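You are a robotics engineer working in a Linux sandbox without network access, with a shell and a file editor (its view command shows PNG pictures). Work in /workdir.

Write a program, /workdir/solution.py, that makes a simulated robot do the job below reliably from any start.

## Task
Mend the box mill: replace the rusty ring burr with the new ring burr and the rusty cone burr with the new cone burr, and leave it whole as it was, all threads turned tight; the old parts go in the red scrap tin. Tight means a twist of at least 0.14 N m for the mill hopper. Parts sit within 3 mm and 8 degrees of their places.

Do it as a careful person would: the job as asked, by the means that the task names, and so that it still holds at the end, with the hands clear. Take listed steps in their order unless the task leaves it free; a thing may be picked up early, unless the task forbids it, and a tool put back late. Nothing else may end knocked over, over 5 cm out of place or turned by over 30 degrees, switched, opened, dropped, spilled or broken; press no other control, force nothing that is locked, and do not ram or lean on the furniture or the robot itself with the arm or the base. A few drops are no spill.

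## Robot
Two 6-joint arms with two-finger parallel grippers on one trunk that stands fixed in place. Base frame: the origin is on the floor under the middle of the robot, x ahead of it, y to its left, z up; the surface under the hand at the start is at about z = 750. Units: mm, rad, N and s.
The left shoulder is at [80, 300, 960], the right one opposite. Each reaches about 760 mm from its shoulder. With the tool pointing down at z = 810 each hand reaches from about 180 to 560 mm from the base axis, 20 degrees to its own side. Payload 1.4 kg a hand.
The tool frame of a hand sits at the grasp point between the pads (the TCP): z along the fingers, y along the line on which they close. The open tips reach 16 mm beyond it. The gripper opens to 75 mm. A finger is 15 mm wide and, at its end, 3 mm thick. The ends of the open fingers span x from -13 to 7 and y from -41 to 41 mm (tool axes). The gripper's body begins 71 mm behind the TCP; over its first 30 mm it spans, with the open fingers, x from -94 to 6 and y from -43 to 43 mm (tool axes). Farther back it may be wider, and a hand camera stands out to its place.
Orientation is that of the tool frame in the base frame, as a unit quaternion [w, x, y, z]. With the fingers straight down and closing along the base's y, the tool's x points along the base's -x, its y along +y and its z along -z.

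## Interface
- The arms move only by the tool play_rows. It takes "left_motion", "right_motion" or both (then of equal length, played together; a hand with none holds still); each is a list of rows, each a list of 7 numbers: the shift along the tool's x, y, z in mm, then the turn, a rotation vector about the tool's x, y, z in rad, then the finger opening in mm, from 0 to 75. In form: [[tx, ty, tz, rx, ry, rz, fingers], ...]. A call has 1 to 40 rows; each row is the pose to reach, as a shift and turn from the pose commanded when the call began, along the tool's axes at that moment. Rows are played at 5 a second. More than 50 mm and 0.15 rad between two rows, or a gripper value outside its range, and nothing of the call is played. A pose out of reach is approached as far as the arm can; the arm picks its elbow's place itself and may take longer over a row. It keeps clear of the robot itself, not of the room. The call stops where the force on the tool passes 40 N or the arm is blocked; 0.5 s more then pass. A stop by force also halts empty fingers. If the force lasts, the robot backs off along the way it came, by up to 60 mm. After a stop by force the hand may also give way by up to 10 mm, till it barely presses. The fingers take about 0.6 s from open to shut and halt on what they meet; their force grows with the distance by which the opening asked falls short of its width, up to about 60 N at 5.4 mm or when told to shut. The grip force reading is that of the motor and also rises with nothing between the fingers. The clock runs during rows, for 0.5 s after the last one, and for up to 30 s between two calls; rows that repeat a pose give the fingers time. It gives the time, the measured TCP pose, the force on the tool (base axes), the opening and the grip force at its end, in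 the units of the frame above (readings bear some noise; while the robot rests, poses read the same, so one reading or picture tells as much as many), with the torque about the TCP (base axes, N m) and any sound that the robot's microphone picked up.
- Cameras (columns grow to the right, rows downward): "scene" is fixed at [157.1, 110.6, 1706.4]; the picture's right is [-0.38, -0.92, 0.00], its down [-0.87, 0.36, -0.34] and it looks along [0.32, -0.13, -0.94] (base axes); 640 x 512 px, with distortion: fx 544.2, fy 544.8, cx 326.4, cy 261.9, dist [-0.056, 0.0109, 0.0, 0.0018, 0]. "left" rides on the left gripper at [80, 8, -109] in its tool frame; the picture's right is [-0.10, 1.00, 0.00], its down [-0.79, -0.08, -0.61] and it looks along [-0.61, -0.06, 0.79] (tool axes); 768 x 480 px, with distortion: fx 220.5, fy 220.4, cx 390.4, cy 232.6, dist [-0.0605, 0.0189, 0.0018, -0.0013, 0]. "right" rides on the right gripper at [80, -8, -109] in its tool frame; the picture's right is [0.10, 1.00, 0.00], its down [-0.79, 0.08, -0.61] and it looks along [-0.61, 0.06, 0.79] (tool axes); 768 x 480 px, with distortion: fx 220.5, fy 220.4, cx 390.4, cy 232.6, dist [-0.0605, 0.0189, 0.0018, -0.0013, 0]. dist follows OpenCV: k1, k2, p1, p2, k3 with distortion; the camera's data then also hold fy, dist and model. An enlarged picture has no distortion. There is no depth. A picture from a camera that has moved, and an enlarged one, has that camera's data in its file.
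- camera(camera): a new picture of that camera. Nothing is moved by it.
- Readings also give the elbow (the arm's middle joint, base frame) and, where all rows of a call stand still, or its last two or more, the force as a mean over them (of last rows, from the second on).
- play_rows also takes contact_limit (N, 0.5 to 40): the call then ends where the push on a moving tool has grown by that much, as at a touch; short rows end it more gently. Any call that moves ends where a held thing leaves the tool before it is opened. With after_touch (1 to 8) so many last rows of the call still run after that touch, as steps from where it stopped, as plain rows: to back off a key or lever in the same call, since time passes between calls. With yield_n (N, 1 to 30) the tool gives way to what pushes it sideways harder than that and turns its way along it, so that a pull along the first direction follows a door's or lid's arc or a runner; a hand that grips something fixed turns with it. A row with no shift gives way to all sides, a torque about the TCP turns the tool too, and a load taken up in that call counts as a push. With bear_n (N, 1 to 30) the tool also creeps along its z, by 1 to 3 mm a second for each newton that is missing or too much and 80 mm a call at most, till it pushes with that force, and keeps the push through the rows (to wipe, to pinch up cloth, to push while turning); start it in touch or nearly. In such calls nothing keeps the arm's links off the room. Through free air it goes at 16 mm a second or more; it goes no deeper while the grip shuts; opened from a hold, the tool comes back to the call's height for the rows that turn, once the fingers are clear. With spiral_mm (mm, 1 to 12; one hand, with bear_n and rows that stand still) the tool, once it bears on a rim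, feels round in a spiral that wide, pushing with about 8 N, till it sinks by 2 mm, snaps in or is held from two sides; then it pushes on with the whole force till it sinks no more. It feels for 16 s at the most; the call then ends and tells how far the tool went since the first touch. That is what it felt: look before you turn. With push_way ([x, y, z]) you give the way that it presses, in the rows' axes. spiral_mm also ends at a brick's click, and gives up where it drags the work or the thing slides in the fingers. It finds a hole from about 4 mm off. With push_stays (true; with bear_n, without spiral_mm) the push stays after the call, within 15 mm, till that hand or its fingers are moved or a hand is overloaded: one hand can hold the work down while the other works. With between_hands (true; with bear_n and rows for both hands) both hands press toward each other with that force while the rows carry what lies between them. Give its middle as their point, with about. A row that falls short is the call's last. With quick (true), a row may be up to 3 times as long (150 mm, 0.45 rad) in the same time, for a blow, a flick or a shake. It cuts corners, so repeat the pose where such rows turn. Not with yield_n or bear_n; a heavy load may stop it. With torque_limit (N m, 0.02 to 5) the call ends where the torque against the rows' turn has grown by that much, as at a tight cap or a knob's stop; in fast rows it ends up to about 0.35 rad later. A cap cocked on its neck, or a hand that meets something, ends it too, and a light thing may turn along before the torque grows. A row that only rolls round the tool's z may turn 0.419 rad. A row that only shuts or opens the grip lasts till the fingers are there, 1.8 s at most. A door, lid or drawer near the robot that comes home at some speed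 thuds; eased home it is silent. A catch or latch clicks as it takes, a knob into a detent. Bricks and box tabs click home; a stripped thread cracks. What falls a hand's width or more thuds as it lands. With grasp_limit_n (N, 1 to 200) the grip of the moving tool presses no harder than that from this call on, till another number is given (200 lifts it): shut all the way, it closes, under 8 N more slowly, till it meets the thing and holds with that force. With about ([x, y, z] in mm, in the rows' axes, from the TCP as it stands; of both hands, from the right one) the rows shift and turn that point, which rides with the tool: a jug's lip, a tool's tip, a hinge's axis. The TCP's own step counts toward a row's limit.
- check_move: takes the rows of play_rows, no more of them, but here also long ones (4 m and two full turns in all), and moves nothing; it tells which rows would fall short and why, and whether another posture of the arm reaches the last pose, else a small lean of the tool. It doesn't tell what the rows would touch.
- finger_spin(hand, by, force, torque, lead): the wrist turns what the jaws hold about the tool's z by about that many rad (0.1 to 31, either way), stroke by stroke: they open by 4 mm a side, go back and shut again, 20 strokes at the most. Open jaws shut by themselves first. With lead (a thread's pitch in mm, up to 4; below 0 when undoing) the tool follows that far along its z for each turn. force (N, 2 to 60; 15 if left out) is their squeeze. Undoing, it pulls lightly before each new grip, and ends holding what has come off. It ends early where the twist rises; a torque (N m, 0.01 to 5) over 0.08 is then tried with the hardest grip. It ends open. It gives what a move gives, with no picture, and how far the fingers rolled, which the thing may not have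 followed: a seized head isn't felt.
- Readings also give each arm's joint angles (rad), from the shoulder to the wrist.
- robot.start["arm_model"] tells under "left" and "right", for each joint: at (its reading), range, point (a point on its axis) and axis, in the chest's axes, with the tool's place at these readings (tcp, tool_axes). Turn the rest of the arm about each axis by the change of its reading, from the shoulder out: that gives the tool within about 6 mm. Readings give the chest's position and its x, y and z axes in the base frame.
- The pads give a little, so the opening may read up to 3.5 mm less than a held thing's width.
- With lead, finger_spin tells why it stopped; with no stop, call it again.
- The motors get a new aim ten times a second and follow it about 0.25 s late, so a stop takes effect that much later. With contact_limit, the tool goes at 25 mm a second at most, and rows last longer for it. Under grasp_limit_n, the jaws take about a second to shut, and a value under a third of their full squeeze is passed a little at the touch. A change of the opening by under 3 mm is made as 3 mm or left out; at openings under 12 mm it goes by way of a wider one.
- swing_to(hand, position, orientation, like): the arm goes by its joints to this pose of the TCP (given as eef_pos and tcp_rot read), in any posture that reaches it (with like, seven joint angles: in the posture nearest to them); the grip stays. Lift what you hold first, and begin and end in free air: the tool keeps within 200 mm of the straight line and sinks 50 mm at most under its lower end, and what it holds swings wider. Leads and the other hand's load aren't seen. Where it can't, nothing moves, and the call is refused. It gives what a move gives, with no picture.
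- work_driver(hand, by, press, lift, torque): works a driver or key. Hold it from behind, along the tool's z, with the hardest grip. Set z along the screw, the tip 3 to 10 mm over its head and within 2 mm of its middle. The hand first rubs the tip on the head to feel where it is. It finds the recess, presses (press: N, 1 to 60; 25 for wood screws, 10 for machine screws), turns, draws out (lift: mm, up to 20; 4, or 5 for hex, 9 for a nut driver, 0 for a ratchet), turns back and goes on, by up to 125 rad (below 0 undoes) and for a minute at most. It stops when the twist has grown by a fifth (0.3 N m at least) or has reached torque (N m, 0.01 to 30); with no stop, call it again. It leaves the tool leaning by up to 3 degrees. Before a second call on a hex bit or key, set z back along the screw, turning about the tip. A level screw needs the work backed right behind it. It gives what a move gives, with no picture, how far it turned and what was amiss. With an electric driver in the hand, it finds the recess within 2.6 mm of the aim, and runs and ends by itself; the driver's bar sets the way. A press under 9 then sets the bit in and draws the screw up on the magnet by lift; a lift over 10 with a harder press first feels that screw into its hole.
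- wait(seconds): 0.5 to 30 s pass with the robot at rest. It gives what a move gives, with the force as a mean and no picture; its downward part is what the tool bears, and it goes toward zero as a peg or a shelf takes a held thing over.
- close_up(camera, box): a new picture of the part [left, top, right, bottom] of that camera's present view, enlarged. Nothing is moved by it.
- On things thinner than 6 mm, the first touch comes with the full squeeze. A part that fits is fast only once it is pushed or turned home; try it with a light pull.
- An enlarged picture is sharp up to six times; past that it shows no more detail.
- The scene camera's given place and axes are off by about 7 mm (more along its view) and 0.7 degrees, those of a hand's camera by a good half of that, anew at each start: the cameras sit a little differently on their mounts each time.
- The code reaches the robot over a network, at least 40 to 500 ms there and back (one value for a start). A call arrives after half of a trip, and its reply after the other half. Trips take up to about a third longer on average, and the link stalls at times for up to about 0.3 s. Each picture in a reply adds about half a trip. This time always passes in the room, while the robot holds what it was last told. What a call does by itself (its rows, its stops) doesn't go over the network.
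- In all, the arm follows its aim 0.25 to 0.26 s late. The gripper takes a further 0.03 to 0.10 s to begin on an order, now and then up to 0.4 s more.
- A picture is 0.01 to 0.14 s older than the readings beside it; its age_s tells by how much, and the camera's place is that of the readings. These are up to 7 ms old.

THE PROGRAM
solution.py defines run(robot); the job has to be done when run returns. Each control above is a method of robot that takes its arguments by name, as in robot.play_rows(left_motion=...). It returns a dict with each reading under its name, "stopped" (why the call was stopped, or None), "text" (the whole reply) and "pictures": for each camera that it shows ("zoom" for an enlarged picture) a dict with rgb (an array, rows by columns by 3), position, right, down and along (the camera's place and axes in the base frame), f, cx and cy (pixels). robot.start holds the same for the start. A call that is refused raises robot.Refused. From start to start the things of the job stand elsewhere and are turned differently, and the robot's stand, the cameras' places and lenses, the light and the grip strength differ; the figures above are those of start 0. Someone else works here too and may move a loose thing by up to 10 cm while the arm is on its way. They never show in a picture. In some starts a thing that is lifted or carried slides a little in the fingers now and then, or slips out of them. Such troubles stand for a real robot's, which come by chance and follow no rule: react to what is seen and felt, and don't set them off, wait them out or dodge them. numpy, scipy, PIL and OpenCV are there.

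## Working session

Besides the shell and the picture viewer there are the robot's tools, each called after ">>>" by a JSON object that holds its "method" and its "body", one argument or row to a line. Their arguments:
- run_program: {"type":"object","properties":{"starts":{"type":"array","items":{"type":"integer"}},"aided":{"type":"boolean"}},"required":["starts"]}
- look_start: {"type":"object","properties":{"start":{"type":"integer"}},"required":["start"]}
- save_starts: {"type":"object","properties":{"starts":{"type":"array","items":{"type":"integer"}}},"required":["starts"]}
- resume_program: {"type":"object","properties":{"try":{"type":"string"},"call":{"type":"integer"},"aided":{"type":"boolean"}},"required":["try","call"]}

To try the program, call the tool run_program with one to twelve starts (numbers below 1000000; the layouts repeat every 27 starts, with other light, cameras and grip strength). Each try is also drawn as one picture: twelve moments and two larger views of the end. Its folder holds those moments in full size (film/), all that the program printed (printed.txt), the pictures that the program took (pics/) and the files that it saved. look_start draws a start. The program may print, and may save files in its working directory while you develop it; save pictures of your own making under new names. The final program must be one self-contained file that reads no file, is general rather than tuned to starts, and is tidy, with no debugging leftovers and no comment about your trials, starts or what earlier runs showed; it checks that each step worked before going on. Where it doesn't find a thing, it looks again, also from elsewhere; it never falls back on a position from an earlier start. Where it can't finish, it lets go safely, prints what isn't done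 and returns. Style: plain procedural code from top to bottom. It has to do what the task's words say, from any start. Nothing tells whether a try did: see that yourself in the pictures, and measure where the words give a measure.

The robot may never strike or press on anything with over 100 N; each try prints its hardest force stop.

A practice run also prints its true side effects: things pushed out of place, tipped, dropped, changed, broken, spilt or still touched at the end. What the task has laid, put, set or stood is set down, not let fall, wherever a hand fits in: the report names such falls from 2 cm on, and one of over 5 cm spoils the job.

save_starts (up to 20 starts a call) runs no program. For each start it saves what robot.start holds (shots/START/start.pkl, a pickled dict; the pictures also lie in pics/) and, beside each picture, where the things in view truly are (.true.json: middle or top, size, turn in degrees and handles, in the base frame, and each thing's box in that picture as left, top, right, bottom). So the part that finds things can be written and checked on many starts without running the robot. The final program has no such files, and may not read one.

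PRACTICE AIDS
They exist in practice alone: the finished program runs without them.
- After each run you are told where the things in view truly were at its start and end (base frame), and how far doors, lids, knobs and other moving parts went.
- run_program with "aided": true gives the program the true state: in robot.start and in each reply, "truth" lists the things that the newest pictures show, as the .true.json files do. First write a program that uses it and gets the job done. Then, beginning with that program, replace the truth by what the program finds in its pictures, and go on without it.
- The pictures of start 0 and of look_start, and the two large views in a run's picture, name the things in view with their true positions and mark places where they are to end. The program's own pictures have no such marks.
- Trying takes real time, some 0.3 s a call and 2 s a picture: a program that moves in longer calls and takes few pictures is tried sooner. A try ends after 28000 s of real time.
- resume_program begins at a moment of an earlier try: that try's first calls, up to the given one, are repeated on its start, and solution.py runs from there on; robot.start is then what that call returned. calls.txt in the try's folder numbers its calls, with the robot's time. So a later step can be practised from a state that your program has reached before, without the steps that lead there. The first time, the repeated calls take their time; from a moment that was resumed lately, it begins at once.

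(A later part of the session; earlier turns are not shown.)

```bash
cd /workdir; cat src/g_see.py
```

```text
# ---------------------------------------------------------------- looking

def mounted(hand, pic, skip):
    """Give the picture its camera's true pose, and note all that blocks its view but the things to skip."""
    here = tool(hand)
    blockers = [placed(hand_solids(opening(hand)), here), placed(BODY, IDENTITY, -15), *solids_about(skip, -2)]
    if hand in S['held'] and S['held'][hand][0] not in skip:
        name, grip = S['held'][hand]
        blockers.append(placed(model(name)['solids'], chain(here, grip), 1))
    return dict(pic, pose=chain(here, S['mount'][hand]), blockers=np.vstack(blockers))


def close_up(hand, point, half, skip=()):
    """An enlarged picture that takes in half a width of so many mm round the point."""
    view = mounted(hand, S['views'][hand], skip)
    rows, columns = view['rgb'].shape[:2]
    slant = unit(point - view['pose'][1]) @ view['pose'][0][:, 2]
    reach = np.clip(half * px_per_mm(view, point) / max(slant, 0.5), rows / 12, rows / 2) * np.array([columns / rows, 1])
    centre = np.clip(project(view, point)[0], reach, [columns, rows] - reach)
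    box = [int(round(v)) for v in (*(centre - reach), *(centre + reach))]
    return mounted(hand, as_picture(act('close_up', camera=hand, box=box)['pictures']['zoom']), skip)


def measure_mount(hand):
    """Find the camera's true place on the hand from its view of the open fingers."""
    pic = close_up(hand, tool(hand)[1], 40)
    pic.update(pose=S['mount'][hand], blockers=np.zeros((0, 14, 4)))
    edges, axes = finger_edges(opening(hand)), pic['pose'][0]
    guesses = [shifted(IDENTITY, depth * axes[:, 2]) for depth in range(-16, 17, 2)]
    score, pose = match(pic, lambda eye: edges, guesses, 14, 0.5, (4, 0.3), axes)
    dbg('mount', hand, score, pose[1])
    if score > S['mount score'][hand]:
        S['mount'][hand], S['mount score'][hand] = chain(inverse(pose), S['mount'][hand]), score


def measure_roughly(hand, name, pose):
    """A big thing's score and pose, where the arm's own pose may be some degrees off."""
    pic = close_up(hand, middle(name, pose), model(name)['size'] + 35, [name] + riders(name))
    guesses = [turned(shifted(pose, rise * Z), rot(yaw * DEG * Z), pose[1])
               for yaw in (-10, -5, 0, 5, 10) for rise in (-14, 0, 14)]
    score, found = match(pic, model(name)['edges'], guesses, 38, 1.5, (30, 5))
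    dbg_fit('rough', name, pic, score, pose, found)
    return score, found


def measure(hand, name, pose, reach, flip=False):
    """A thing's score and pose in a close-up of where it is thought to be."""
    shape = model(name)
    pic = close_up(hand, middle(name, pose), shape['size'] + reach / 2, [name] + riders(name))
    if name in BIG:
        guesses = [turned(levelled(pose), rot(yaw * DEG * Z), pose[1]) for yaw in (-4, 0, 4)]
        score, found = match(pic, shape['edges'], guesses, reach, 1, (4, (0.6, 0.6, 3)))
    else:
        guesses = [shifted(pose, rise * Z) for rise in (-3, 0, 3)] + [overturned(name, pose)] * flip
        spreads = (4, 4, 2), (4, 4, 5 if name == 'crank' else 1e-3)
        score, found = match(pic, shape['edges'], guesses, reach, 0.7, spreads)
    dbg_fit('measure', name, pic, score, pose, found)
    return score, found


def sight(hand, name, reach):
    """Make sure that a thing is where it is thought to be, and take its pose anew."""
    score, pose = measure(hand, name, S['poses'][name], reach)
    if score < model(name)['sure']:
        S['unsure'].add(name)
        raise Trouble('the %s is not where it was' % name)
    note(name, pose)


def see_held(hand):
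    """Measure how the part sits in the fingers; it may have slid or swung."""
    name, grip = S['held'][hand]
    shape, pose = model(name), chain(tool(hand), grip)
    pic = close_up(hand, middle(name, pose), shape['size'] + 8, [name])
    spreads, axes = (2, (3, 3, 3 if name == 'crank' else 1e-3)), pic['pose'][0]
    score, found = match(pic, shape['edges'], [pose], 4, 0.6, spreads, axes)
    closing, pads = tool(hand)[0][:, 1], apply(tool(hand), 8 * Z)
    guesses = [shifted(turned(pose, rot(swing * DEG * closing), pads), -sunk * Z)
               for swing in range(-24, 25, 8) for sunk in (0, 4, 8)] + [overturned(name, pose)] * (name == 'new ring')
    other, slid = match(pic, shape['edges'], guesses, 6, 0.6, spreads, axes)
    if other > score + 0.05:
        score, found = other, slid
    dbg_fit('held', name, pic, score, pose, found)
    if score > shape['sure'] - 0.05:
        S['held'][hand], S['poses'][name] = (name, chain(inverse(tool(hand)), found)), found


# ---------------------------------------------------------------- finding the big things

GRID = np.dstack([*np.mgrid[40:760:4, -720:720:4], np.full((180, 360), TABLE)])
LOOKOUTS = (('left', 0, 0.35), ('right', 0, 0.35), ('right', -0.7, 0), ('right', 0.7, 0.35), ('left', -0.7, 0.35),
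            ('left', 0.7, 0), ('left', -0.5, 0), ('right', 0.5, 0), ('right', -0.4, 0.35), ('left', 0.4, 0.35))


def likeness(pic, name):
    """How much each point of the table looks like the red tin or the pale board; for the mill, what is in view."""
    points = (GRID + 15 * Z).reshape(-1, 3)
    in_view = seen(pic, points).reshape(180, 360)
    rgb = sample(pic['rgb'].astype(np.float32), project(pic, points).reshape(180, 360, 2)) + 1
    (r, g, b), light = np.moveaxis(rgb, 2, 0) / rgb.sum(2), rgb.sum(2) / np.median(rgb.sum(2)[in_view])
    return in_view * {'tin': (r - g - 1.5 * (g - b) - 0.05) / 0.15,
                      'board': np.minimum(2 * g - r - b + 0.03, g - b - 0.04) / 0.04 * (light - 0.7).clip(0, 0.4) / 0.4,
                      'mill': np.ones_like(r)}[name].clip(0, 1)


def apart(results, name, distance, count):
    """The first so many of these (score, pose) that differ from each other."""
    kept = []
    for score, pose in results:
        if all(norm(middle(name, pose) - middle(name, other)) > distance or pose[0][:, 2] @ other[0][:, 2] < 0.9
               for _, other in kept):
            kept.append((score, pose))
        if len(kept) == count:
            break
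    return kept


def spot(hand, wide, name):
    """Look for a big thing in a wide picture, and make sure of it in a close-up."""
    shape, colour, eye = model(name), likeness(wide, name), wide['pose'][1]
    likely = cv2.dilate(cv2.blur(colour, (17, 17)), np.ones((19, 19))) > 0.35
    likely &= (GRID[..., 0] < 700) & (np.linalg.norm((GRID - eye)[..., :2], axis=2) < 480)
    guesses = [(rot(yaw * DEG * Z), tile) for tile in GRID[9::18, 9::18][likely[9::18, 9::18]]
               for yaw in range(0, shape['period'], 10)]
    if not guesses:
        return
    fits = []
    for _, guess in apart(seek([wide], shape['edges'], guesses, 45, 2.5), name, 40, 6):
        ray = guess[1] - eye
        variants = [turned(shifted(guess, depth * ray), rot(yaw * DEG * Z), guess[1] + depth * ray)
                    for yaw in (-5, 0, 5) for depth in (-0.08, 0, 0.08)]
        score, pose = match(wide, shape['edges'], variants, 15, 2, (30, (3, 3, 6)))
        tint = colour[np.linalg.norm(GRID - guess[1], axis=2) < 40].sum() / 314
        dbg('  spot', name, score, tint, pose[1], lean(pose) / DEG)
        if score > 0.5 and tint > 0.35:
            fits.append((score, pose))
    for _, guess in sorted(fits, key=lambda result: -result[0])[:2]:
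        score, pose = measure_roughly(hand, name, guess)
        in_view = seen(wide, apply(pose, shape['edges'](apply(inverse(pose), eye))[:, :3])).mean()
        if score > shape['sure'] + 0.05 and in_view > 0.6 and lean(pose) < 10 * DEG and abs(pose[1][2] - TABLE) < 45:
            R, foot = turned(pose, between(pose[0][:, 2], Z), eye)
            note(name, levelled((R, eye + (foot - eye) * (eye[2] - TABLE) / (eye[2] - foot[2]))))
            return


def survey():
    """Look round until the mill, the tin and the board are all found: from here if one was lost, then from on high."""
    stations = [(hand, lookout(hand, swing, tilt)) for hand, swing, tilt in LOOKOUTS]
    for hand, station in [(S['busy'], tool(S['busy']))] * bool(S['poses']) + stations:
        if S['unsure'] & set(BIG):
            travel(hand, station)
            wide = mounted(hand, as_picture(act('camera', camera=hand)['pictures'][hand]), set(S['poses']) - {
                name for name, _ in S['held'].values()})
            for name in BIG:
                if name in S['unsure']:
                    spot(hand, wide, name)
    for name in S['unsure'] & set(BIG):
        raise Trouble('the %s is nowhere to be seen' % name)


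def nearest_hand(point, hands):
    return min(hands, key=lambda hand: span(hand, point))


def inspect(name):
    """Go and have a good look at a big thing."""
    hand = nearest_hand(middle(name), S['calibrated'])
    look_at(hand, middle(name), 160)
    score, pose = measure_roughly(hand, name, levelled(S['poses'][name]))
    if score < model(name)['sure']:
        S['unsure'].add(name)
        raise Trouble('the %s is not where it was' % name)
    note(name, levelled(pose))


# ---------------------------------------------------------------- calibrating the arms

def solve_offsets(hand, sightings, start):
    """The joints' offsets and the thing's pose that best explain some sightings of it, and the worst miss.
    A sighting holds the joint readings and the camera's pose in the thing's frame."""
    offsets, pose = np.zeros(6), start
    prior = 1 / np.square([0.8 * DEG, 1.5 * DEG, 1.5 * DEG, 3 * DEG, 2 * DEG, 3 * DEG, 30, 30, 1.5, 10 * DEG])
    for _ in range(5):
        normal, pull, misses = np.diag(prior), -prior * np.r_[offsets, gap(start, pose)[[0, 1, 2, 5]]], []
        for q, camera in sightings:
            seen_at, here = chain(chain(pose, camera), inverse(S['mount'][hand])), forward(hand, q + offsets)
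            by_joints = [gap(here, forward(hand, q + offsets + 1e-5 * e)) / 1e-5 for e in np.eye(6)]
            by_thing = [*np.eye(6)[:3], np.r_[np.cross(Z, seen_at[1] - pose[1]), Z]]
            rows, weight = np.vstack([by_joints, -np.array(by_thing)]), stiffness(1.4, 0.25)
            misses.append(gap(here, seen_at))
            normal, pull = normal + rows @ weight @ rows.T, pull + rows @ weight @ misses[-1]
        step = np.linalg.solve(normal, pull)
        offsets, pose = offsets + step[:6], nudged(pose, np.r_[step[6:9], 0, 0, step[9]])
    return offsets, pose, max(norm(miss[:3]) for miss in misses)


def calibrate(hand, name):
    """The joints read some degrees wrong: learn by how much from four views of a big thing."""
    sightings = []
    for yaw, tilt in ((0, 0.1), (-1, 0.4), (0, 0.6), (1, 0.2)):
        look_at(hand, middle(name), 150, yaw, tilt)
        if S['mount score'][hand] < 0.72:
            measure_mount(hand)
        score, pose = measure_roughly(hand, name, S['poses'][name])
        if score > model(name)['sure']:
            sightings.append((joints(hand), chain(inverse(pose), chain(tool(hand), S['mount'][hand]))))
            S['offsets'][hand], pose, miss = solve_offsets(hand, sightings, S['poses'][name])
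            note(name, levelled(pose))
            dbg('offsets', hand, S['offsets'][hand] / DEG, 'miss', miss, pose[1])
        elif not sightings:
            break
    if len(sightings) < 3 or miss > 5 or S['mount score'][hand] < 0.55:
        S['offsets'][hand] = np.zeros(6)
        S['unsure'].add(name)
        raise Trouble('the views of the %s do not agree' % name)
    S['calibrated'].append(hand)


# ---------------------------------------------------------------- finding the parts

def rests(name, point):
    """The poses in which a part may have come to rest about this point of the table."""
    beyond = {big: outside(big, point) for big in BIG}
    floors = [model(big)['top'][2] for big in BIG if beyond[big] < 20] + [0] * bool(min(beyond.values()) > -15)
    ways = [(floor, tilt, yaw * DEG) for floor in floors for tilt in model(name)['tilts']
            for yaw in range(0, 360, 6 if name == 'crank' else 20 if tilt % 180 else 360)]
    if model(name) is MODELS['ring'] and -25 < beyond['board'] < 35:
        ways += [(0, 38, yaw) for yaw in np.arange(0, 360, 30) * DEG if level(yaw) @ (point - S['poses']['board'][1]) > 0]
    if norm((point - S['poses']['mill'][1])[:2]) < 30:
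        ways += [(height, tilt, yaw) for height in {model(name)['home'], model(name)['mouth'] - 2}
                 for _, tilt, yaw in ways if tilt == 0]
    return [resting(name, rot(yaw * Z) @ rot(tilt * DEG * Y), point + floor * Z) for floor, tilt, yaw in ways]


def candidates(name, pics, centre):
    """The poses within a hand's length of the centre where these pictures most likely show the part."""
    edges = model(name)['edges']
    tiles = [centre + [x, y, 0] for x in range(-160, 161, 40) for y in range(-160, 161, 40) if np.hypot(x, y) < 170]
    others = [middle(other) for other in S['poses'] if other not in BIG and other not in S['unsure']]
    slid = [(score, pose) for score, pose in seek(pics, edges, [pose for tile in tiles for pose in rests(name, tile)], 24, 1.2)
            if on_mill_axis(pose) or all(norm(middle(name, pose) - point) > 20 for point in others)]
    results = []
    for votes, guess in apart(slid, name, 8, 12):
        _, pose = fit(pics, edges, guess, (3, 8), (2, 1.4, 1.4, 1, 1))
        counts = [len(outline(pic, edges, pose)[0]) for pic in pics]
        scores = [fit([pic], edges, pose, (1, 1), (0.8, 0.5, 0.3, 0.3))[0] for pic in pics]
        results.append((votes + np.dot(scores, counts) / max(sum(counts), 1), pose))
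    dbg('  candidates', name, *[np.r_[score, middle(name, pose), lean(pose) / DEG]
                                for score, pose in apart(sorted(results, key=lambda r: -r[0]), name, 8, 4)])
    return [pose for _, pose in apart(sorted(results, key=lambda result: -result[0]), name, 8, 3)]


def on_mill_axis(pose):
    return norm(in_mill(pose)[1][:2]) < 15 and in_mill(pose)[1][2] > 82


def search(name):
    """Look for a part from three sides: round where it was last, then farther afield."""
    for big in BIG:
        if outside(big, S['poses'][name][1]) < 60:
            inspect(big)
    last, sure = S['poses'][name], model(name)['sure']
    for k, out in enumerate((0, 0, 170, 170, 170, 170)):
        centre = levelled(last)[1] + out * level(k * np.pi / 2)
        hand, pics, results = nearest_hand(centre, S['calibrated']), [], []
        if not 150 < span(hand, centre) < 700:
            continue
        for yaw in (-0.8, 0.8, 0) if k != 1 else (0.4, -1.2, 1.2):
            look_at(hand, centre + 20 * Z, 150, yaw, 0.25)
            pics.append(close_up(hand, centre + 20 * Z, 150, [name]))
        for guess in candidates(name, pics, centre):
            try:
                look_at(hand, middle(name, guess), 80)
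            except Trouble:
                continue
            results.append(measure(hand, name, guess, 12, flip=name == 'new ring'))
            if results[-1][0] > sure + 0.15:
                break
        if results and best(results)[0] > sure:
            note(name, best(results)[1])
            return
    raise Trouble('the %s is nowhere to be seen' % name)
```

```bash
cd /workdir; cat src/a_head.py src/h_plan.py
```

```text
"""Mend the box mill: take it apart, change both burrs and build it up again.

Things are found by drawing models of their edges onto the hand cameras' pictures.
Units are mm, rad and N.  A pose is a pair (rotation matrix, position).
"""
import cv2
import numpy as np
from scipy.spatial.transform import Rotation

X, Y, Z = np.eye(3)
DEG = np.pi / 180
IDENTITY = (np.eye(3), np.zeros(3))
TABLE = 750.0
SIDE = {'left': 1, 'right': -1}
S = {}  # the robot, its newest readings and all that has been measured


class Trouble(Exception):
    """A step did not work out."""


# ---------------------------------------------------------------- geometry

def unit(v):
    return v / (np.linalg.norm(v, axis=-1, keepdims=True) + 1e-12)


def norm(v):
    return float(np.linalg.norm(v))


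def rot(v):
    return cv2.Rodrigues(np.asarray(v, float))[0]


def rotvec(R):
    return Rotation.from_matrix(R).as_rotvec()


def wrap(angle, period=2 * np.pi):
    return (angle + period / 2) % period - period / 2


def heading(v):
    return float(np.arctan2(v[1], v[0]))


def level(angle):
    return np.array([np.cos(angle), np.sin(angle), 0.0])


def between(a, b):
    """The shortest rotation that takes direction a to direction b."""
    axis = np.cross(a, b)
    return rot(unit(axis) * np.arctan2(norm(axis), a @ b))


def lean(pose):
    return float(np.arccos(np.clip(pose[0][2, 2], -1, 1)))


def chain(a, b):
    return a[0] @ b[0], a[0] @ b[1] + a[1]


def inverse(a):
    return a[0].T, -a[0].T @ a[1]


def apply(a, points):
    return np.asarray(points, float) @ a[0].T + a[1]


def shifted(a, v):
    return a[0], a[1] + v


def turned(a, R, pivot):
    return R @ a[0], pivot + R @ (a[1] - pivot)


def gap(a, b):
    """Shift and rotation vector that lead from pose a to pose b."""
    return np.r_[b[1] - a[1], rotvec(b[0] @ a[0].T)]


def nudged(a, step):
    return rot(step[3:]) @ a[0], a[1] + step[:3]


def line(a, b, mm=25.0, rad=0.1):
    step = gap(a, b)
    n = int(max(1, np.ceil(norm(step[:3]) / mm), np.ceil(norm(step[3:]) / rad)))
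    return [nudged(a, step * i / n) for i in range(1, n + 1)]


# ---------------------------------------------------------------- convex solids

def block(xs, ys, zs):
    return np.array([[xs[i], ys[j], z] for z in zs for i, j in ((0, 0), (1, 0), (1, 1), (0, 1))], float)


def drum(r0, z0, r1, z1, x=0.0):
    return np.array([1.02 * r * level(k * 30 * DEG) + [x, 0, z] for r, z in ((r0, z0), (r1, z1)) for k in range(12)])


def faces(lumps):
    """Fourteen planes for each lump; a lump's corners go round its bottom, then round its top."""
    solids = []
    for corners in lumps:
        low, high = np.split(corners, 2)
        normals = unit(np.cross(np.roll(low, -1, axis=0) - low, high - low))
        normals *= np.sign(((low - corners.mean(0)) * normals).sum(1))[:, None]
        planes = np.vstack([np.c_[normals, -(normals * low).sum(1)], [*-Z, low[0, 2]], [*Z, -high[0, 2]]])
        solids.append(np.resize(planes, (14, 4)))
    return np.array(solids)


def placed(solids, pose, margin=0.0):
    normals = solids[..., :3] @ pose[0].T
    return np.dstack([normals, solids[..., 3] - normals @ pose[1] - margin])


def distances(solids, points):
    """How far each point is from each solid, at least; below zero it is inside."""
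    return (solids[..., :3] @ points.T + solids[..., 3:]).max(1)


def hidden(points, eye, solids):
    """Which points the solids hide from the eye."""
    start = solids[..., :3] @ points.T + solids[..., 3:]
    rate = (solids[..., :3] @ eye + solids[..., 3])[..., None] - start + 1e-9
    t = -start / rate
    return (np.where(rate < 0, t, 0).max(1) < np.where(rate > 0, t, 1).min(1).clip(max=1)).any(0)


# ---------------------------------------------------------------- choosing grips and places
# A grip is the part's pose in the tool frame.  A goal is 'mill', 'tin', 'table' (upright) or 'side' (lying).

SPINS = np.array([rot(yaw * DEG * Z) for yaw in range(0, 360, 10)])


def upward(point):
    """The way in which to leave a point: straight up, but slanting outward by the edge of the robot's stand."""
    beyond = BODY[0, :4] @ np.r_[point, 1]
    return Z + 0.6 * BODY[0, beyond.argmax(), :3] * (beyond.max() < 25)


def tightness(hand, name, grip=None):
    """A measure for poses of the tool: how crowded it is round this part and on the way up.
    With a grip, the part in the fingers counts too."""
    solids, fingers = obstacles(hand, [name]), hand_balls(model(name)['gape'])
    loaded = np.vstack([fingers, load_balls(name, grip)]) if grip else fingers

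    def measure_at(pose):
        worst = 0
        for rise, balls in ((0, fingers), (12, loaded), (HOVER, fingers)):
            if worst < np.inf:
                worst = max(worst, crowding(hand, shifted(pose, rise * upward(pose[1])), balls, solids))
        return worst
    return measure_at


def easiest(hand, poses, costs, rise, tight):
    """Among the tool's poses, the one that is easiest to take and to leave upward: cost and pose."""
    costs = costs + np.maximum(strain(hand, poses), strain(hand, shifted(poses, rise * Z)))
    R, p = np.broadcast_to(poses[0], costs.shape + (3, 3)), np.broadcast_to(poses[1], costs.shape + (3,))
    least, choice, tried = np.inf, None, 0
    ranks = np.unique(np.geomspace(1, np.isfinite(costs).sum() + 1, 600).astype(int).clip(max=costs.size)) - 1
    for i in zip(*np.unravel_index(np.argsort(costs, axis=None)[ranks], costs.shape)):
        if costs[i] >= least or tried > 60:
            break
        cost = costs[i] + tight((R[i], p[i]))
        tried += cost < np.inf
        if cost < least:
            least, choice = cost, (R[i], p[i])
    return least, choice


def lift_for(name):
    return max(ALOFT - in_mill(S['poses'][name])[1][2], 0) if on_spindle(name) else HOVER


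def grips(hand, name):
    """For each slant of the fingers to the part's axis, the easiest way to take it as it lies: (cost, grip)."""
    pose, tight, ways = S['poses'][name], tightness(hand, name), []
    if name == 'crank':
        rounds = [SPINS[[k]] for k in range(36) if abs(wrap(k, 18)) <= 4]
    else:
        rounds = [rot(heading(pose[0][2]) * Z) @ SPINS]
    for spins in rounds:
        for slant in range(-175, 185, 5):
            R = pose[0] @ spins @ pointing(0, slant * DEG)
            R = R[(R[:, 2, 2] < -0.5) & (abs(R[:, 2, 1]) < 0.45)]
            for k, (height, depth) in enumerate(model(name)['holds'] if len(R) else ()):
                poses = R, apply(pose, height * Z) - depth * R[:, :, 2]
                cost, choice = easiest(hand, poses, 0.2 * k + 6 * R[:, 2, 1] ** 2, lift_for(name), tight)
                if choice:
                    ways.append((cost, chain(inverse(choice), pose)))
    return ways


def table_spots(name, taker):
    """Free points of the table near the things on it, and how ill each would suit the hand that comes for the part."""
    points = GRID[::5, ::5].reshape(-1, 3)
    near = distances(fence([S['poses'][big][1] for big in BIG], 180 - model(name)['size']), points)[0] < 0
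    free = distances(np.vstack(solids_about([name])), points + 3 * Z).min(0) - min(model(name)['size'], 32)
    ok, away = near & (free > 12) & (points[:, 0] > 240), span(taker, points)
    costs = 30 / free.clip(12, 60) + ((away - 350) / 120) ** 2 + 4 * (abs(away - 345) > 110)
    return points[ok], costs[ok]


def from_the_top(name, R):
    """The tool's pose, as seen from the foot of a lying part, in which it can take the part to stand it up."""
    height, depth = model(name)['holds'][0]
    turn = pointing(heading(-R[:, 2]), 35 * DEG)
    return turn, height * R[:, 2] - depth * turn[:, 2]


def ways_to_rest(hand, name, grip, goal):
    """The attitudes in which this grip can set the part down: (cost, pose over the origin).
    A part may be let go of a little askew, as it then rocks to its rest."""
    tilts = {'tin': model(name)['tilts'], 'table': (0,), 'side': model(name)['tilts'][1:2]}[goal]
    leans = (0, -10, 10, -18, 18) if name != 'crank' else (0,)
    ways = [(6 * (off * DEG) ** 2, spin @ rot((tilt + off) * DEG * grip[0][1]))
            for tilt in {*tilts, *np.negative(tilts)} for off in leans for spin in SPINS]
    if goal == 'tin':
        across = level(bearing(hand, middle('tin')) + np.pi / 2)
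        ways += [(6 * tip ** 2, rot(-tip * across) @ R) for cost, R in ways if not cost for tip in (0.2, 0.4, 0.6)]
    return [(cost, resting(name, R, np.zeros(3))) for cost, R in ways if R[2] @ grip[0][2] < -0.5]


def choose_place(hand, name, grip, goal, taker):
    """The easiest pose in which to leave the part at that goal: its cost, and the pose or None."""
    shape, hold, tight = model(name), inverse(grip), tightness(hand, name, None if goal == 'mill' else grip)
    if goal == 'mill':
        if hand != S['worker'] or -hold[0][2, 2] < np.cos(33 * DEG):
            return np.inf, None
        mill = S['poses']['mill']
        R = mill[0] @ (S['crank turn'][None] if name == 'crank' else SPINS)
        feet, costs, rise = apply(mill, shape['home'] * Z), 0, ALOFT - shape['home']
    else:
        ways = ways_to_rest(hand, name, grip, goal)
        if goal == 'tin':
            points = apply(S['poses']['tin'], [[x, y, 4] for x in range(-44, 45, 11) for y in range(-30, 31, 10)])
            costs = np.zeros(len(points))
        else:
            points, costs = table_spots(name, taker if goal == 'table' else hand)
        if not ways or not len(points):
            return np.inf, None
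        R = np.array([pose[0] for _, pose in ways])[:, None]
        feet = np.array([pose[1] for _, pose in ways])[:, None] + points
        costs, rise = np.array([cost for cost, _ in ways])[:, None] + costs, HOVER
    if goal == 'side':
        turns, shifts = (np.array(column)[:, None] for column in zip(*(from_the_top(name, pose[0]) for _, pose in ways)))
        costs = costs + strain(hand, (turns, feet + shifts))

    def trouble(pose):
        part = chain(pose, grip)
        return tight(pose) + (tightness_after(shifted(from_the_top(name, part[0]), part[1])) if goal == 'side' else 0)

    tightness_after = tightness(hand, name)
    cost, choice = easiest(hand, (R @ hold[0], feet + R @ hold[1]), costs, rise, trouble)
    return cost, choice and chain(choice, grip)


def plan(name, aim):
    """The next move of a part toward its aim: hand, grip, goal and the part's pose there."""
    taker = nearest_hand(middle('tin'), S['calibrated']) if aim == 'tin' else S['worker']
    if holder(name):
        ways = [(0, holder(name), S['held'][holder(name)][1])]
    else:
        ways = [(cost, hand, grip) for hand in S['calibrated'] for cost, grip in grips(hand, name)]
    for goal in dict.fromkeys((aim, 'table', 'side')):
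        moves = []
        for cost, hand, grip in sorted(ways, key=lambda way: way[0]):
            if len(moves) < 8:
                more, pose = choose_place(hand, name, grip, goal, taker)
                moves += [(-cost - more, (hand, grip, goal, pose))] * bool(pose)
        if moves:
            dbg_plan(name, -best(moves)[0], *best(moves)[1])
            return best(moves)[1]
    raise Trouble('no hand can move the %s' % name)


def hopper_stroke(hand, way):
    """The widest easy turn of the hand round the hopper: the tool's first pose in the mill's frame, and the angle."""
    mill, tight = S['poses']['mill'], tightness(hand, 'hopper')
    ahead = bearing(hand, mill[1]) - heading(mill[0][:, 0])
    for half in range(100, 10, -10):
        for tilt in (10, 15, 20, 25, 30):
            turns = [pointing(ahead + way * yaw * DEG, tilt * DEG) for yaw in range(-half, half + 1, 10)]
            poses = [(R, 116 * Z - 10 * R[:, 2]) for R in turns]
            if all(strain(hand, shifted(chain(mill, pose), rise * Z)) < 1.2 and tight(chain(mill, pose)) < 3
                   for pose in poses for rise in (0, HOVER)):
                dbg('stroke', half, tilt)
                return poses[0], 2 * half * DEG
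    raise Trouble('the hopper is out of reach')
```

```bash
cd /workdir; cat src/c_edges.py src/d_fit.py
```

```text
# ---------------------------------------------------------------- edge models

def segment(a, b, n):
    """Points along a straight edge, each with its tangent."""
    a, b = np.array(a, float), np.array(b, float)
    return np.c_[a + np.outer((np.arange(n) + 0.5) / n, b - a), np.tile(unit(b - a), (n, 1))]


def circle(r, z, n, x=0.0):
    a = 2 * np.pi * (np.arange(n) + 0.5) / n
    return np.c_[x + r * np.cos(a), r * np.sin(a), np.full(n, z), -np.sin(a), np.cos(a), np.zeros(n)]


def flanks(r0, z0, r1, z1, n, eye, x=0.0):
    """The two outlines of an upright cylinder or cone."""
    foot = x * X
    ratio = (r0 + (r1 - r0) * (eye[2] - z0) / (z1 - z0)) / (norm((eye - foot)[:2]) + 1e-9)
    if abs(ratio) > 0.97:
        return np.zeros((0, 6))
    ways = [level(heading(eye - foot) + s * np.arccos(ratio)) for s in (1, -1)]
    return np.vstack([segment(foot + r0 * u + z0 * Z, foot + r1 * u + z1 * Z, n) for u in ways])


def fillet(r, z, radius, n, eye, x=0.0):
    """The outline of a cylinder's rounded top edge."""
    edge = circle(r - radius, z - radius, n, x)
    across = unit(np.cross(edge[:, 3:], eye - edge[:, :3]))
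    across *= np.sign((across[:, :2] * (edge[:, :2] - [x, 0])).sum(1))[:, None]
    edge[:, :3] += radius * across
    return edge[across[:, 2] > 0]


def slab(length, width, low, high, radius, corner, eye):
    """The outline of a flat box with rounded edges."""
    edges = []
    for k in range(4):
        u, v = level(k * np.pi / 2), level((k + 1) * np.pi / 2)
        out, along = (width / 2, length / 2) if k % 2 else (length / 2, width / 2)
        near = eye @ u > out
        core = (out - radius) * u + (low + radius if near else high - radius) * Z
        edge = segment(core - (along - corner) * v, core + (along - corner) * v, 24)
        across = unit(np.cross(v, core - eye))
        edge[:, :3] += radius * across * np.sign(across @ (u - Z if near else u + Z))
        edges.append(edge)
    return np.vstack(edges)


def facing(edge, eye):
    """That side of a circle round the z axis which faces the eye."""
    return edge[((eye[:2] - edge[:, :2]) * edge[:, :2]).sum(1) > 0]


def through(edge, eye, r, z):
    """The points that the eye sees through a round hole at height z."""
    crossing = edge[:, :3] + (eye - edge[:, :3]) * ((z - edge[:, 2]) / (eye[2] - edge[:, 2]))[:, None]
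    return edge[np.hypot(crossing[:, 0], crossing[:, 1]) < r - 0.5]


def in_sight(edges, eye, solids):
    edges = np.vstack(edges)
    return edges[~hidden(edges[:, :3], eye, solids)]


# ---------------------------------------------------------------- the things' shapes

def ring_edges(eye):
    top, mouth, foot, throat = circle(20.75, 20, 60), circle(16.55, 20, 60), circle(20.75, 1.2, 30), circle(13.6, 0, 30)
    sides = flanks(20.75, 3, 20.75, 18, 5, eye)
    if eye[2] > 22:
        return np.vstack([top, mouth, facing(foot, eye), through(throat, eye, 16.55, 20), sides])
    if eye[2] < -2:
        return np.vstack([facing(top, eye), circle(19.6, 0, 60), circle(13.6, 0, 60), sides])
    return np.vstack([facing(top, eye), facing(foot, eye), sides])


def cone_edges(eye):
    top, foot = circle(7.85, 34, 40), circle(11.6, 0, 20)
    sides = [flanks(7.85, 20, 7.85, 33, 6, eye), flanks(12, 1, 8.7, 16, 6, eye)]
    if eye[2] > 36:
        return np.vstack([top, circle(3.33, 34, 20), facing(foot, eye), *sides])
    if eye[2] < -2:
        return np.vstack([facing(top, eye), circle(11.6, 0, 40), circle(3.33, 0, 20), *sides])
    return np.vstack([facing(top, eye), facing(foot, eye), *sides])


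def hopper_edges(eye):
    top, foot, sides = circle(29, 50, 60), circle(29, 0, 40), flanks(29, 3, 29, 47, 12, eye)
    if eye[2] > 52:
        return np.vstack([top, circle(25.76, 50, 60), circle(7.9, 50, 16), facing(foot, eye), sides])
    return np.vstack([facing(top, eye), foot if eye[2] < -2 else facing(foot, eye), sides])


CRANK_CORE = faces([drum(8.8, 1, 8.8, 17), block((0, 74), (-4.3, 4.3), (0.8, 3)), drum(9.3, 8, 9.3, 26, 67)])
MILL_CORE = faces([block((-49.3, 49.3), (-49.3, 49.3), (76.5, 78.2)), block((-46, 46), (-46, 46), (8, 74)),
                   drum(2.5, 86, 2.5, 149), drum(27.9, 85, 27.9, 134.7)])


def crank_edges(eye):
    edges = [fillet(9.9, 19.6, 2.4, 40, eye), flanks(9.9, 4, 9.9, 17, 10, eye), facing(circle(9.9, 0, 24), eye),
             fillet(10.85, 29.9, 5.1, 30, eye, 67), flanks(10.85, 13, 10.85, 24, 8, eye, 67)]
    for y in (4.85, -4.85):
        z = 0.4 if eye[1] / y > 1 else 3.4
        edges.append(segment([13, y, z], [57, y, z], 24))
    return in_sight(edges, eye, CRANK_CORE)


def mill_edges(eye):
    """The box; with the hopper while that is screwed down, else with the seat and the spindle."""
    edges = [slab(102.1, 102.1, 75.05, 79.65, 1.5, 4, eye), slab(108, 108, 2.95, 13.05, 1.5, 7, eye)]
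    if S['thread'] == 0:
        edges += [circle(29, 135, 60), circle(25.76, 135, 60), flanks(29, 88, 29, 132, 12, eye)]
        return in_sight(edges, eye, MILL_CORE)
    edges += [circle(25.3, 93.3, 60), circle(21.05, 93.3, 60), flanks(2.97, 105, 2.97, 149, 14, eye), circle(1.8, 151.4, 8)]
    parts = [placed(model(name)['solids'], in_mill(S['poses'][name]), -0.7) for name in riders('mill')]
    return in_sight(edges, eye, np.vstack([MILL_CORE[:3], *parts]))


def tin_edges(eye):
    return slab(150, 120, 0, 28, 2.5, 16, eye)


def board_edges(eye):
    return slab(140, 90, 0, 16, 2.5, 5, eye)


def finger_edges(width):
    pieces = (((3.5, 0, 15.9), (-6.4, 0, 15.9), 12), ((-8.7, 0, 14), (-37.4, 0, -28), 24),
              ((6.6, 2.25, 14), (6.45, 5.9, -6), 20), ((6.4, 7.1, -12), (6.8, 18.4, -40), 20))
    return np.vstack([segment([x0, s * (width / 2 + y0), z0], [x1, s * (width / 2 + y1), z1], n)
                      for s in (1, -1) for (x0, y0, z0), (x1, y1, z1), n in pieces])


def hand_solids(width):
    """The gripper's body and the fingers in the tool frame, a little oversize."""
    lumps = [block((-95, 8), (-75, 75), (-160, -68))]
    for s in (1, -1):
        slices = [block((back, 7.8), (s * (width / 2 - 0.6), s * (width / 2 + out)), [z])
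                  for z, back, out in ((-71, -68, 33), (-9, -26, 7.8), (17, -8.5, 3))]
        lumps += [np.vstack(slices[:2]), np.vstack(slices[1:])]
    return faces(lumps)


def thing(edges, lumps, middle, **figures):
    return dict(edges=edges, solids=faces(lumps), corners=np.vstack(lumps), middle=np.array(middle, float), **figures)


# size: half the width of a close-up; sure: the least share of its edges that a picture must bear out.
# Big things: top is the half length, half width and height of what they carry parts on; period their symmetry.
# Parts: home and mouth are the heights in the mill where the foot ends and where it has to find its way in;
# width and gape the jaws' opening with and round the part; holds the points of its axis that may be gripped
# (height, and depth beyond the TCP); tilts the ways in which it comes to rest.
MODELS = {
    'mill': thing(mill_edges, [block((-55, 55), (-55, 55), (0, 80)), drum(25.3, 80, 25.3, 93.3), drum(3, 93, 3, 151.4)],
                  (0, 0, 70), size=85, sure=0.58, top=(51, 51, 80), period=90),
    'tin': thing(tin_edges, [block((-75, 75), (-60, 60), (0, 4))]
                 + [block((s * 69, s * 75), (-60, 60), (0, 28)) for s in (1, -1)]
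                 + [block((-75, 75), (s * 54, s * 60), (0, 28)) for s in (1, -1)],
                 (0, 0, 14), size=90, sure=0.68, top=(69, 54, 4), period=180),
    'board': thing(board_edges, [block((-70, 70), (-45, 45), (0, 16))],
                   (0, 0, 8), size=85, sure=0.6, top=(70, 45, 16), period=180),
    'ring': thing(ring_edges, [drum(20.75, 0, 20.75, 20)], (0, 0, 10), size=26, sure=0.45,
                  home=85, mouth=93.3, width=40.2, gape=62, holds=((17.5, 10), (13, 10)), tilts=(0, 90, 180)),
    'cone': thing(cone_edges, [drum(11.6, 0, 8.5, 18), drum(7.85, 18, 7.85, 34)], (0, 0, 17), size=22, sure=0.38,
                  home=85, mouth=151.4, width=13.6, gape=36, holds=((30, 10), (27, 14.5)), tilts=(0, 96.3)),
    'hopper': thing(hopper_edges, [drum(29, 0, 29, 50)], (0, 0, 25), size=42, sure=0.5,
                    home=89, mouth=111, width=55.8, gape=75, holds=((29, 10),), tilts=(0, 90, 180)),
    'crank': thing(crank_edges, [drum(9.9, 0, 9.9, 20), block((20, 75), (-5, 5), (0, 4)), drum(11, 4, 11, 30, 67)],
                   (30, 0, 10), size=50, sure=0.55,
                   home=141, mouth=151.4, width=18.3, gape=40, holds=((11.5, 10),), tilts=(0,))}
BIG = ('mill', 'tin', 'board')
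THREAD, PITCH = 4 * np.pi, 2.0  # the hopper's thread: its length as an angle, and its rise in one turn


def model(name):
    return MODELS[name.split()[-1]]


# ---------------------------------------------------------------- fitting models to pictures

def contrast(rgb):
    """Brightness and warmth, evened out for the light; colour counts most, since glints have none."""
    img = cv2.GaussianBlur(rgb.astype(np.float32), (0, 0), 0.8)
    light = cv2.GaussianBlur(img.mean(2), (0, 0), 6)[..., None]
    return np.dstack([0.6 * img.mean(2), 1.5 * (img[..., 0] - img[..., 2])]) * (110 / (light + 30))


def as_picture(data):
    """A picture with its camera's pose (columns right, down, along) and a copy for finding edges."""
    axes = np.array([data['right'], data['down'], data['along']], float).T
    pic = {key: data[key] for key in ('rgb', 'f', 'cx', 'cy')}
    pic.update(pose=(Rotation.from_matrix(axes).as_matrix(), np.array(data['position'], float)),
               fy=data.get('fy', data['f']), dist=data.get('dist'), img=contrast(data['rgb']))
    return pic


def project(pic, points):
    c = apply(inverse(pic['pose']), np.atleast_2d(points))
    x, y = (c[:, :2] / c[:, 2:].clip(min=1)).T
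    if pic['dist'] is not None:
        k1, k2, p1, p2, k3 = pic['dist']
        r2 = (x * x + y * y).clip(max=6)
        g = 1 + k1 * r2 + k2 * r2 ** 2 + k3 * r2 ** 3
        x, y = x * g + 2 * p1 * x * y + p2 * (r2 + 2 * x * x), y * g + p1 * (r2 + 2 * y * y) + 2 * p2 * x * y
    return np.c_[pic['cx'] + pic['f'] * x, pic['cy'] + pic['fy'] * y]


def px_per_mm(pic, point):
    return pic['f'] / max(30.0, (point - pic['pose'][1]) @ pic['pose'][0][:, 2])


def seen(pic, points):
    """Which points lie within the picture and aren't hidden."""
    uv = project(pic, points)
    ok = ((uv > 4) & (uv < np.array(pic['rgb'].shape[1::-1]) - 5)).all(1)
    return ok & ~hidden(points, pic['pose'][1], pic['blockers'])


def outline(pic, shape, pose):
    """The model's visible edge points, their pixels and the normals there."""
    edges = shape(apply(inverse(pose), pic['pose'][1]))
    edges = edges[seen(pic, apply(pose, edges[:, :3]))]
    points = apply(pose, edges[:, :3])
    uv = project(pic, points)
    along = unit(project(pic, points + 0.1 * edges[:, 3:] @ pose[0].T) - uv)
    return points, uv, np.c_[-along[:, 1], along[:, 0]]


def sample(img, uv):
    uv = uv.astype(np.float32)
    return cv2.remap(img, uv[..., 0], uv[..., 1], cv2.INTER_LINEAR, borderMode=cv2.BORDER_REPLICATE)


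def nearest_edges(pic, uv, normals, width, window):
    """For each point, the way along its normal to the likeliest edge, and how clear that edge is."""
    reach = int(max(2.5 * width, window)) + 3
    steps = np.arange(-reach, reach + 1.0)
    rays = uv[:, None] + normals[:, None] * steps[:, None]
    along = np.c_[-normals[:, 1], normals[:, 0]][:, None]
    profile = sum(sample(pic['img'], rays + k * along) for k in (-4, -2, 0, 2, 4)) / 5
    slope = np.linalg.norm(profile[:, 2:] - profile[:, :-2], axis=2) / 2
    left, mid, right = slope[:, :-2], slope[:, 1:-1], slope[:, 2:]
    peaks = ((mid > left) & (mid >= right)) * mid
    k = (peaks * np.exp(-0.5 * (steps[2:-2] / width) ** 2)).argmax(1)
    i = np.arange(len(k))
    a, b, c = left[i, k], mid[i, k], right[i, k]
    way = steps[2:-2][k] + (0.5 * (a - c) / np.minimum(a - 2 * b + c, -1e-6)).clip(-0.5, 0.5)
    return way, np.sqrt(peaks[i, k] / (mid.max(1) + 1e-3)) * b ** 2 / (b ** 2 + 9)


def stiffness(shift, turn, axes=np.eye(3)):
    """Inverse covariance of a pose with these spreads: mm along the base's axes, degrees about the given ones."""
    out = np.zeros((6, 6))
    out[:3, :3] = np.eye(3) / np.square(shift)
    out[3:, 3:] = axes / np.square(np.array(turn) * DEG) @ axes.T
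    return out


def fit(pics, shape, guess, spreads, widths):
    """Draw the model onto the pictures' edges, looking ever less widely for them.
    Gives the share of the model's visible edges that the pictures bear out, and the pose."""
    pose, prior = guess, stiffness(*spreads, guess[0])
    for width in widths:
        found = []
        for pic in pics:
            points, uv, normals = outline(pic, shape, pose)
            if len(points) < 5:
                continue
            scale = px_per_mm(pic, points.mean(0))
            spread = max(1.3, width * scale)
            push = np.array([((project(pic, points + 0.01 * e) - uv) * normals).sum(1) for e in (X, Y, Z)]).T * 100
            way, weight = nearest_edges(pic, uv, normals, spread, 2.5 * scale)
            found.append((np.c_[push, np.cross(points - pose[1], push)] / spread, way / spread, weight))
        if not found:
            return 0.0, guess
        rows, ways, weights = map(np.concatenate, zip(*found))
        step, pull = np.zeros(6), prior @ gap(pose, guess)
        for _ in range(5):
            miss = 2.5 * (ways - rows @ step)
            trusted = rows.T * weights / (1 + miss ** 2)
            step = np.linalg.solve(trusted @ rows + prior, trusted @ ways + pull)
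        pose = nudged(pose, step)
    return float((weights / (1 + (miss / 2) ** 4)).sum() / max(len(miss), 30)), pose


def edge_maps(img, scale, border):
    """For twelve directions, how much each pixel of the shrunken picture looks like such an edge."""
    small = cv2.resize(img, None, fx=scale, fy=scale, interpolation=cv2.INTER_AREA)
    gx, gy = cv2.Sobel(small, -1, 1, 0) / 8, cv2.Sobel(small, -1, 0, 1) / 8
    full = np.sqrt((gx ** 2 + gy ** 2).sum(2))
    maps = []
    for k in range(12):
        part = np.linalg.norm(gx * np.cos(k * 15 * DEG) + gy * np.sin(k * 15 * DEG), axis=2)
        score = (part / (full + 1e-3)) ** 6 * full / (full + 6)
        maps.append(np.pad(cv2.GaussianBlur(score.astype(np.float32), (0, 0), 0.7), border))
    return maps


def seek(pics, shape, poses, reach, grain, plane=np.eye(3)):
    """Slide each pose by up to reach along the plane's first two axes; gives (score, pose), the best first."""
    middle = np.mean([pose[1] for pose in poses], axis=0)
    steps = np.linspace(-reach, reach, 2 * int(reach / grain) + 3)
    shifts = np.dstack(np.meshgrid(steps, steps)).reshape(-1, 2) @ plane[:, :2].T
    votes, counts = np.zeros((len(poses), len(shifts))), np.zeros(len(poses))
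    for pic in pics:
        scale = min(1.0, 1 / (grain * px_per_mm(pic, middle)))
        r = int(1.5 * reach * px_per_mm(pic, middle) * scale) + 2
        maps = edge_maps(pic['img'], scale, r + 1)
        for i, pose in enumerate(poses):
            points, uv, normals = outline(pic, shape, pose)
            if len(points) < 5:
                continue
            total = np.zeros((2 * r + 1, 2 * r + 1), np.float32)
            kinds = np.rint(np.arctan2(normals[:, 1], normals[:, 0]) / (15 * DEG)).astype(int) % 12
            for (u, v), k in zip(np.rint((uv + 0.5) * scale + 0.5).astype(int), kinds):
                total += maps[k][v:v + 2 * r + 1, u:u + 2 * r + 1]
            moved = (project(pic, points.mean(0) + shifts) - project(pic, points.mean(0))) * scale
            votes[i] += sample(total, moved[None] + r)[0] * (abs(moved).max(1) <= r)
            counts[i] += len(points)
    scores = votes.max(1) / counts.clip(min=max(30, 0.5 * counts.max()))
    return [(scores[i], shifted(poses[i], shifts[votes[i].argmax()])) for i in np.argsort(-scores)]


def best(results):
    return max(results, key=lambda result: result[0])


def match(pic, shape, guesses, reach, grain, spreads, plane=np.eye(3)):
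    """The best fit among the guesses, each slid by up to reach: score and pose."""
    widths = grain * np.array([2, 2, 1.4, 1, 0.7, 0.4, 0.3, 0.3])
    return best(fit([pic], shape, pose, spreads, widths) for _, pose in seek([pic], shape, guesses, reach, grain, plane)[:3])
```

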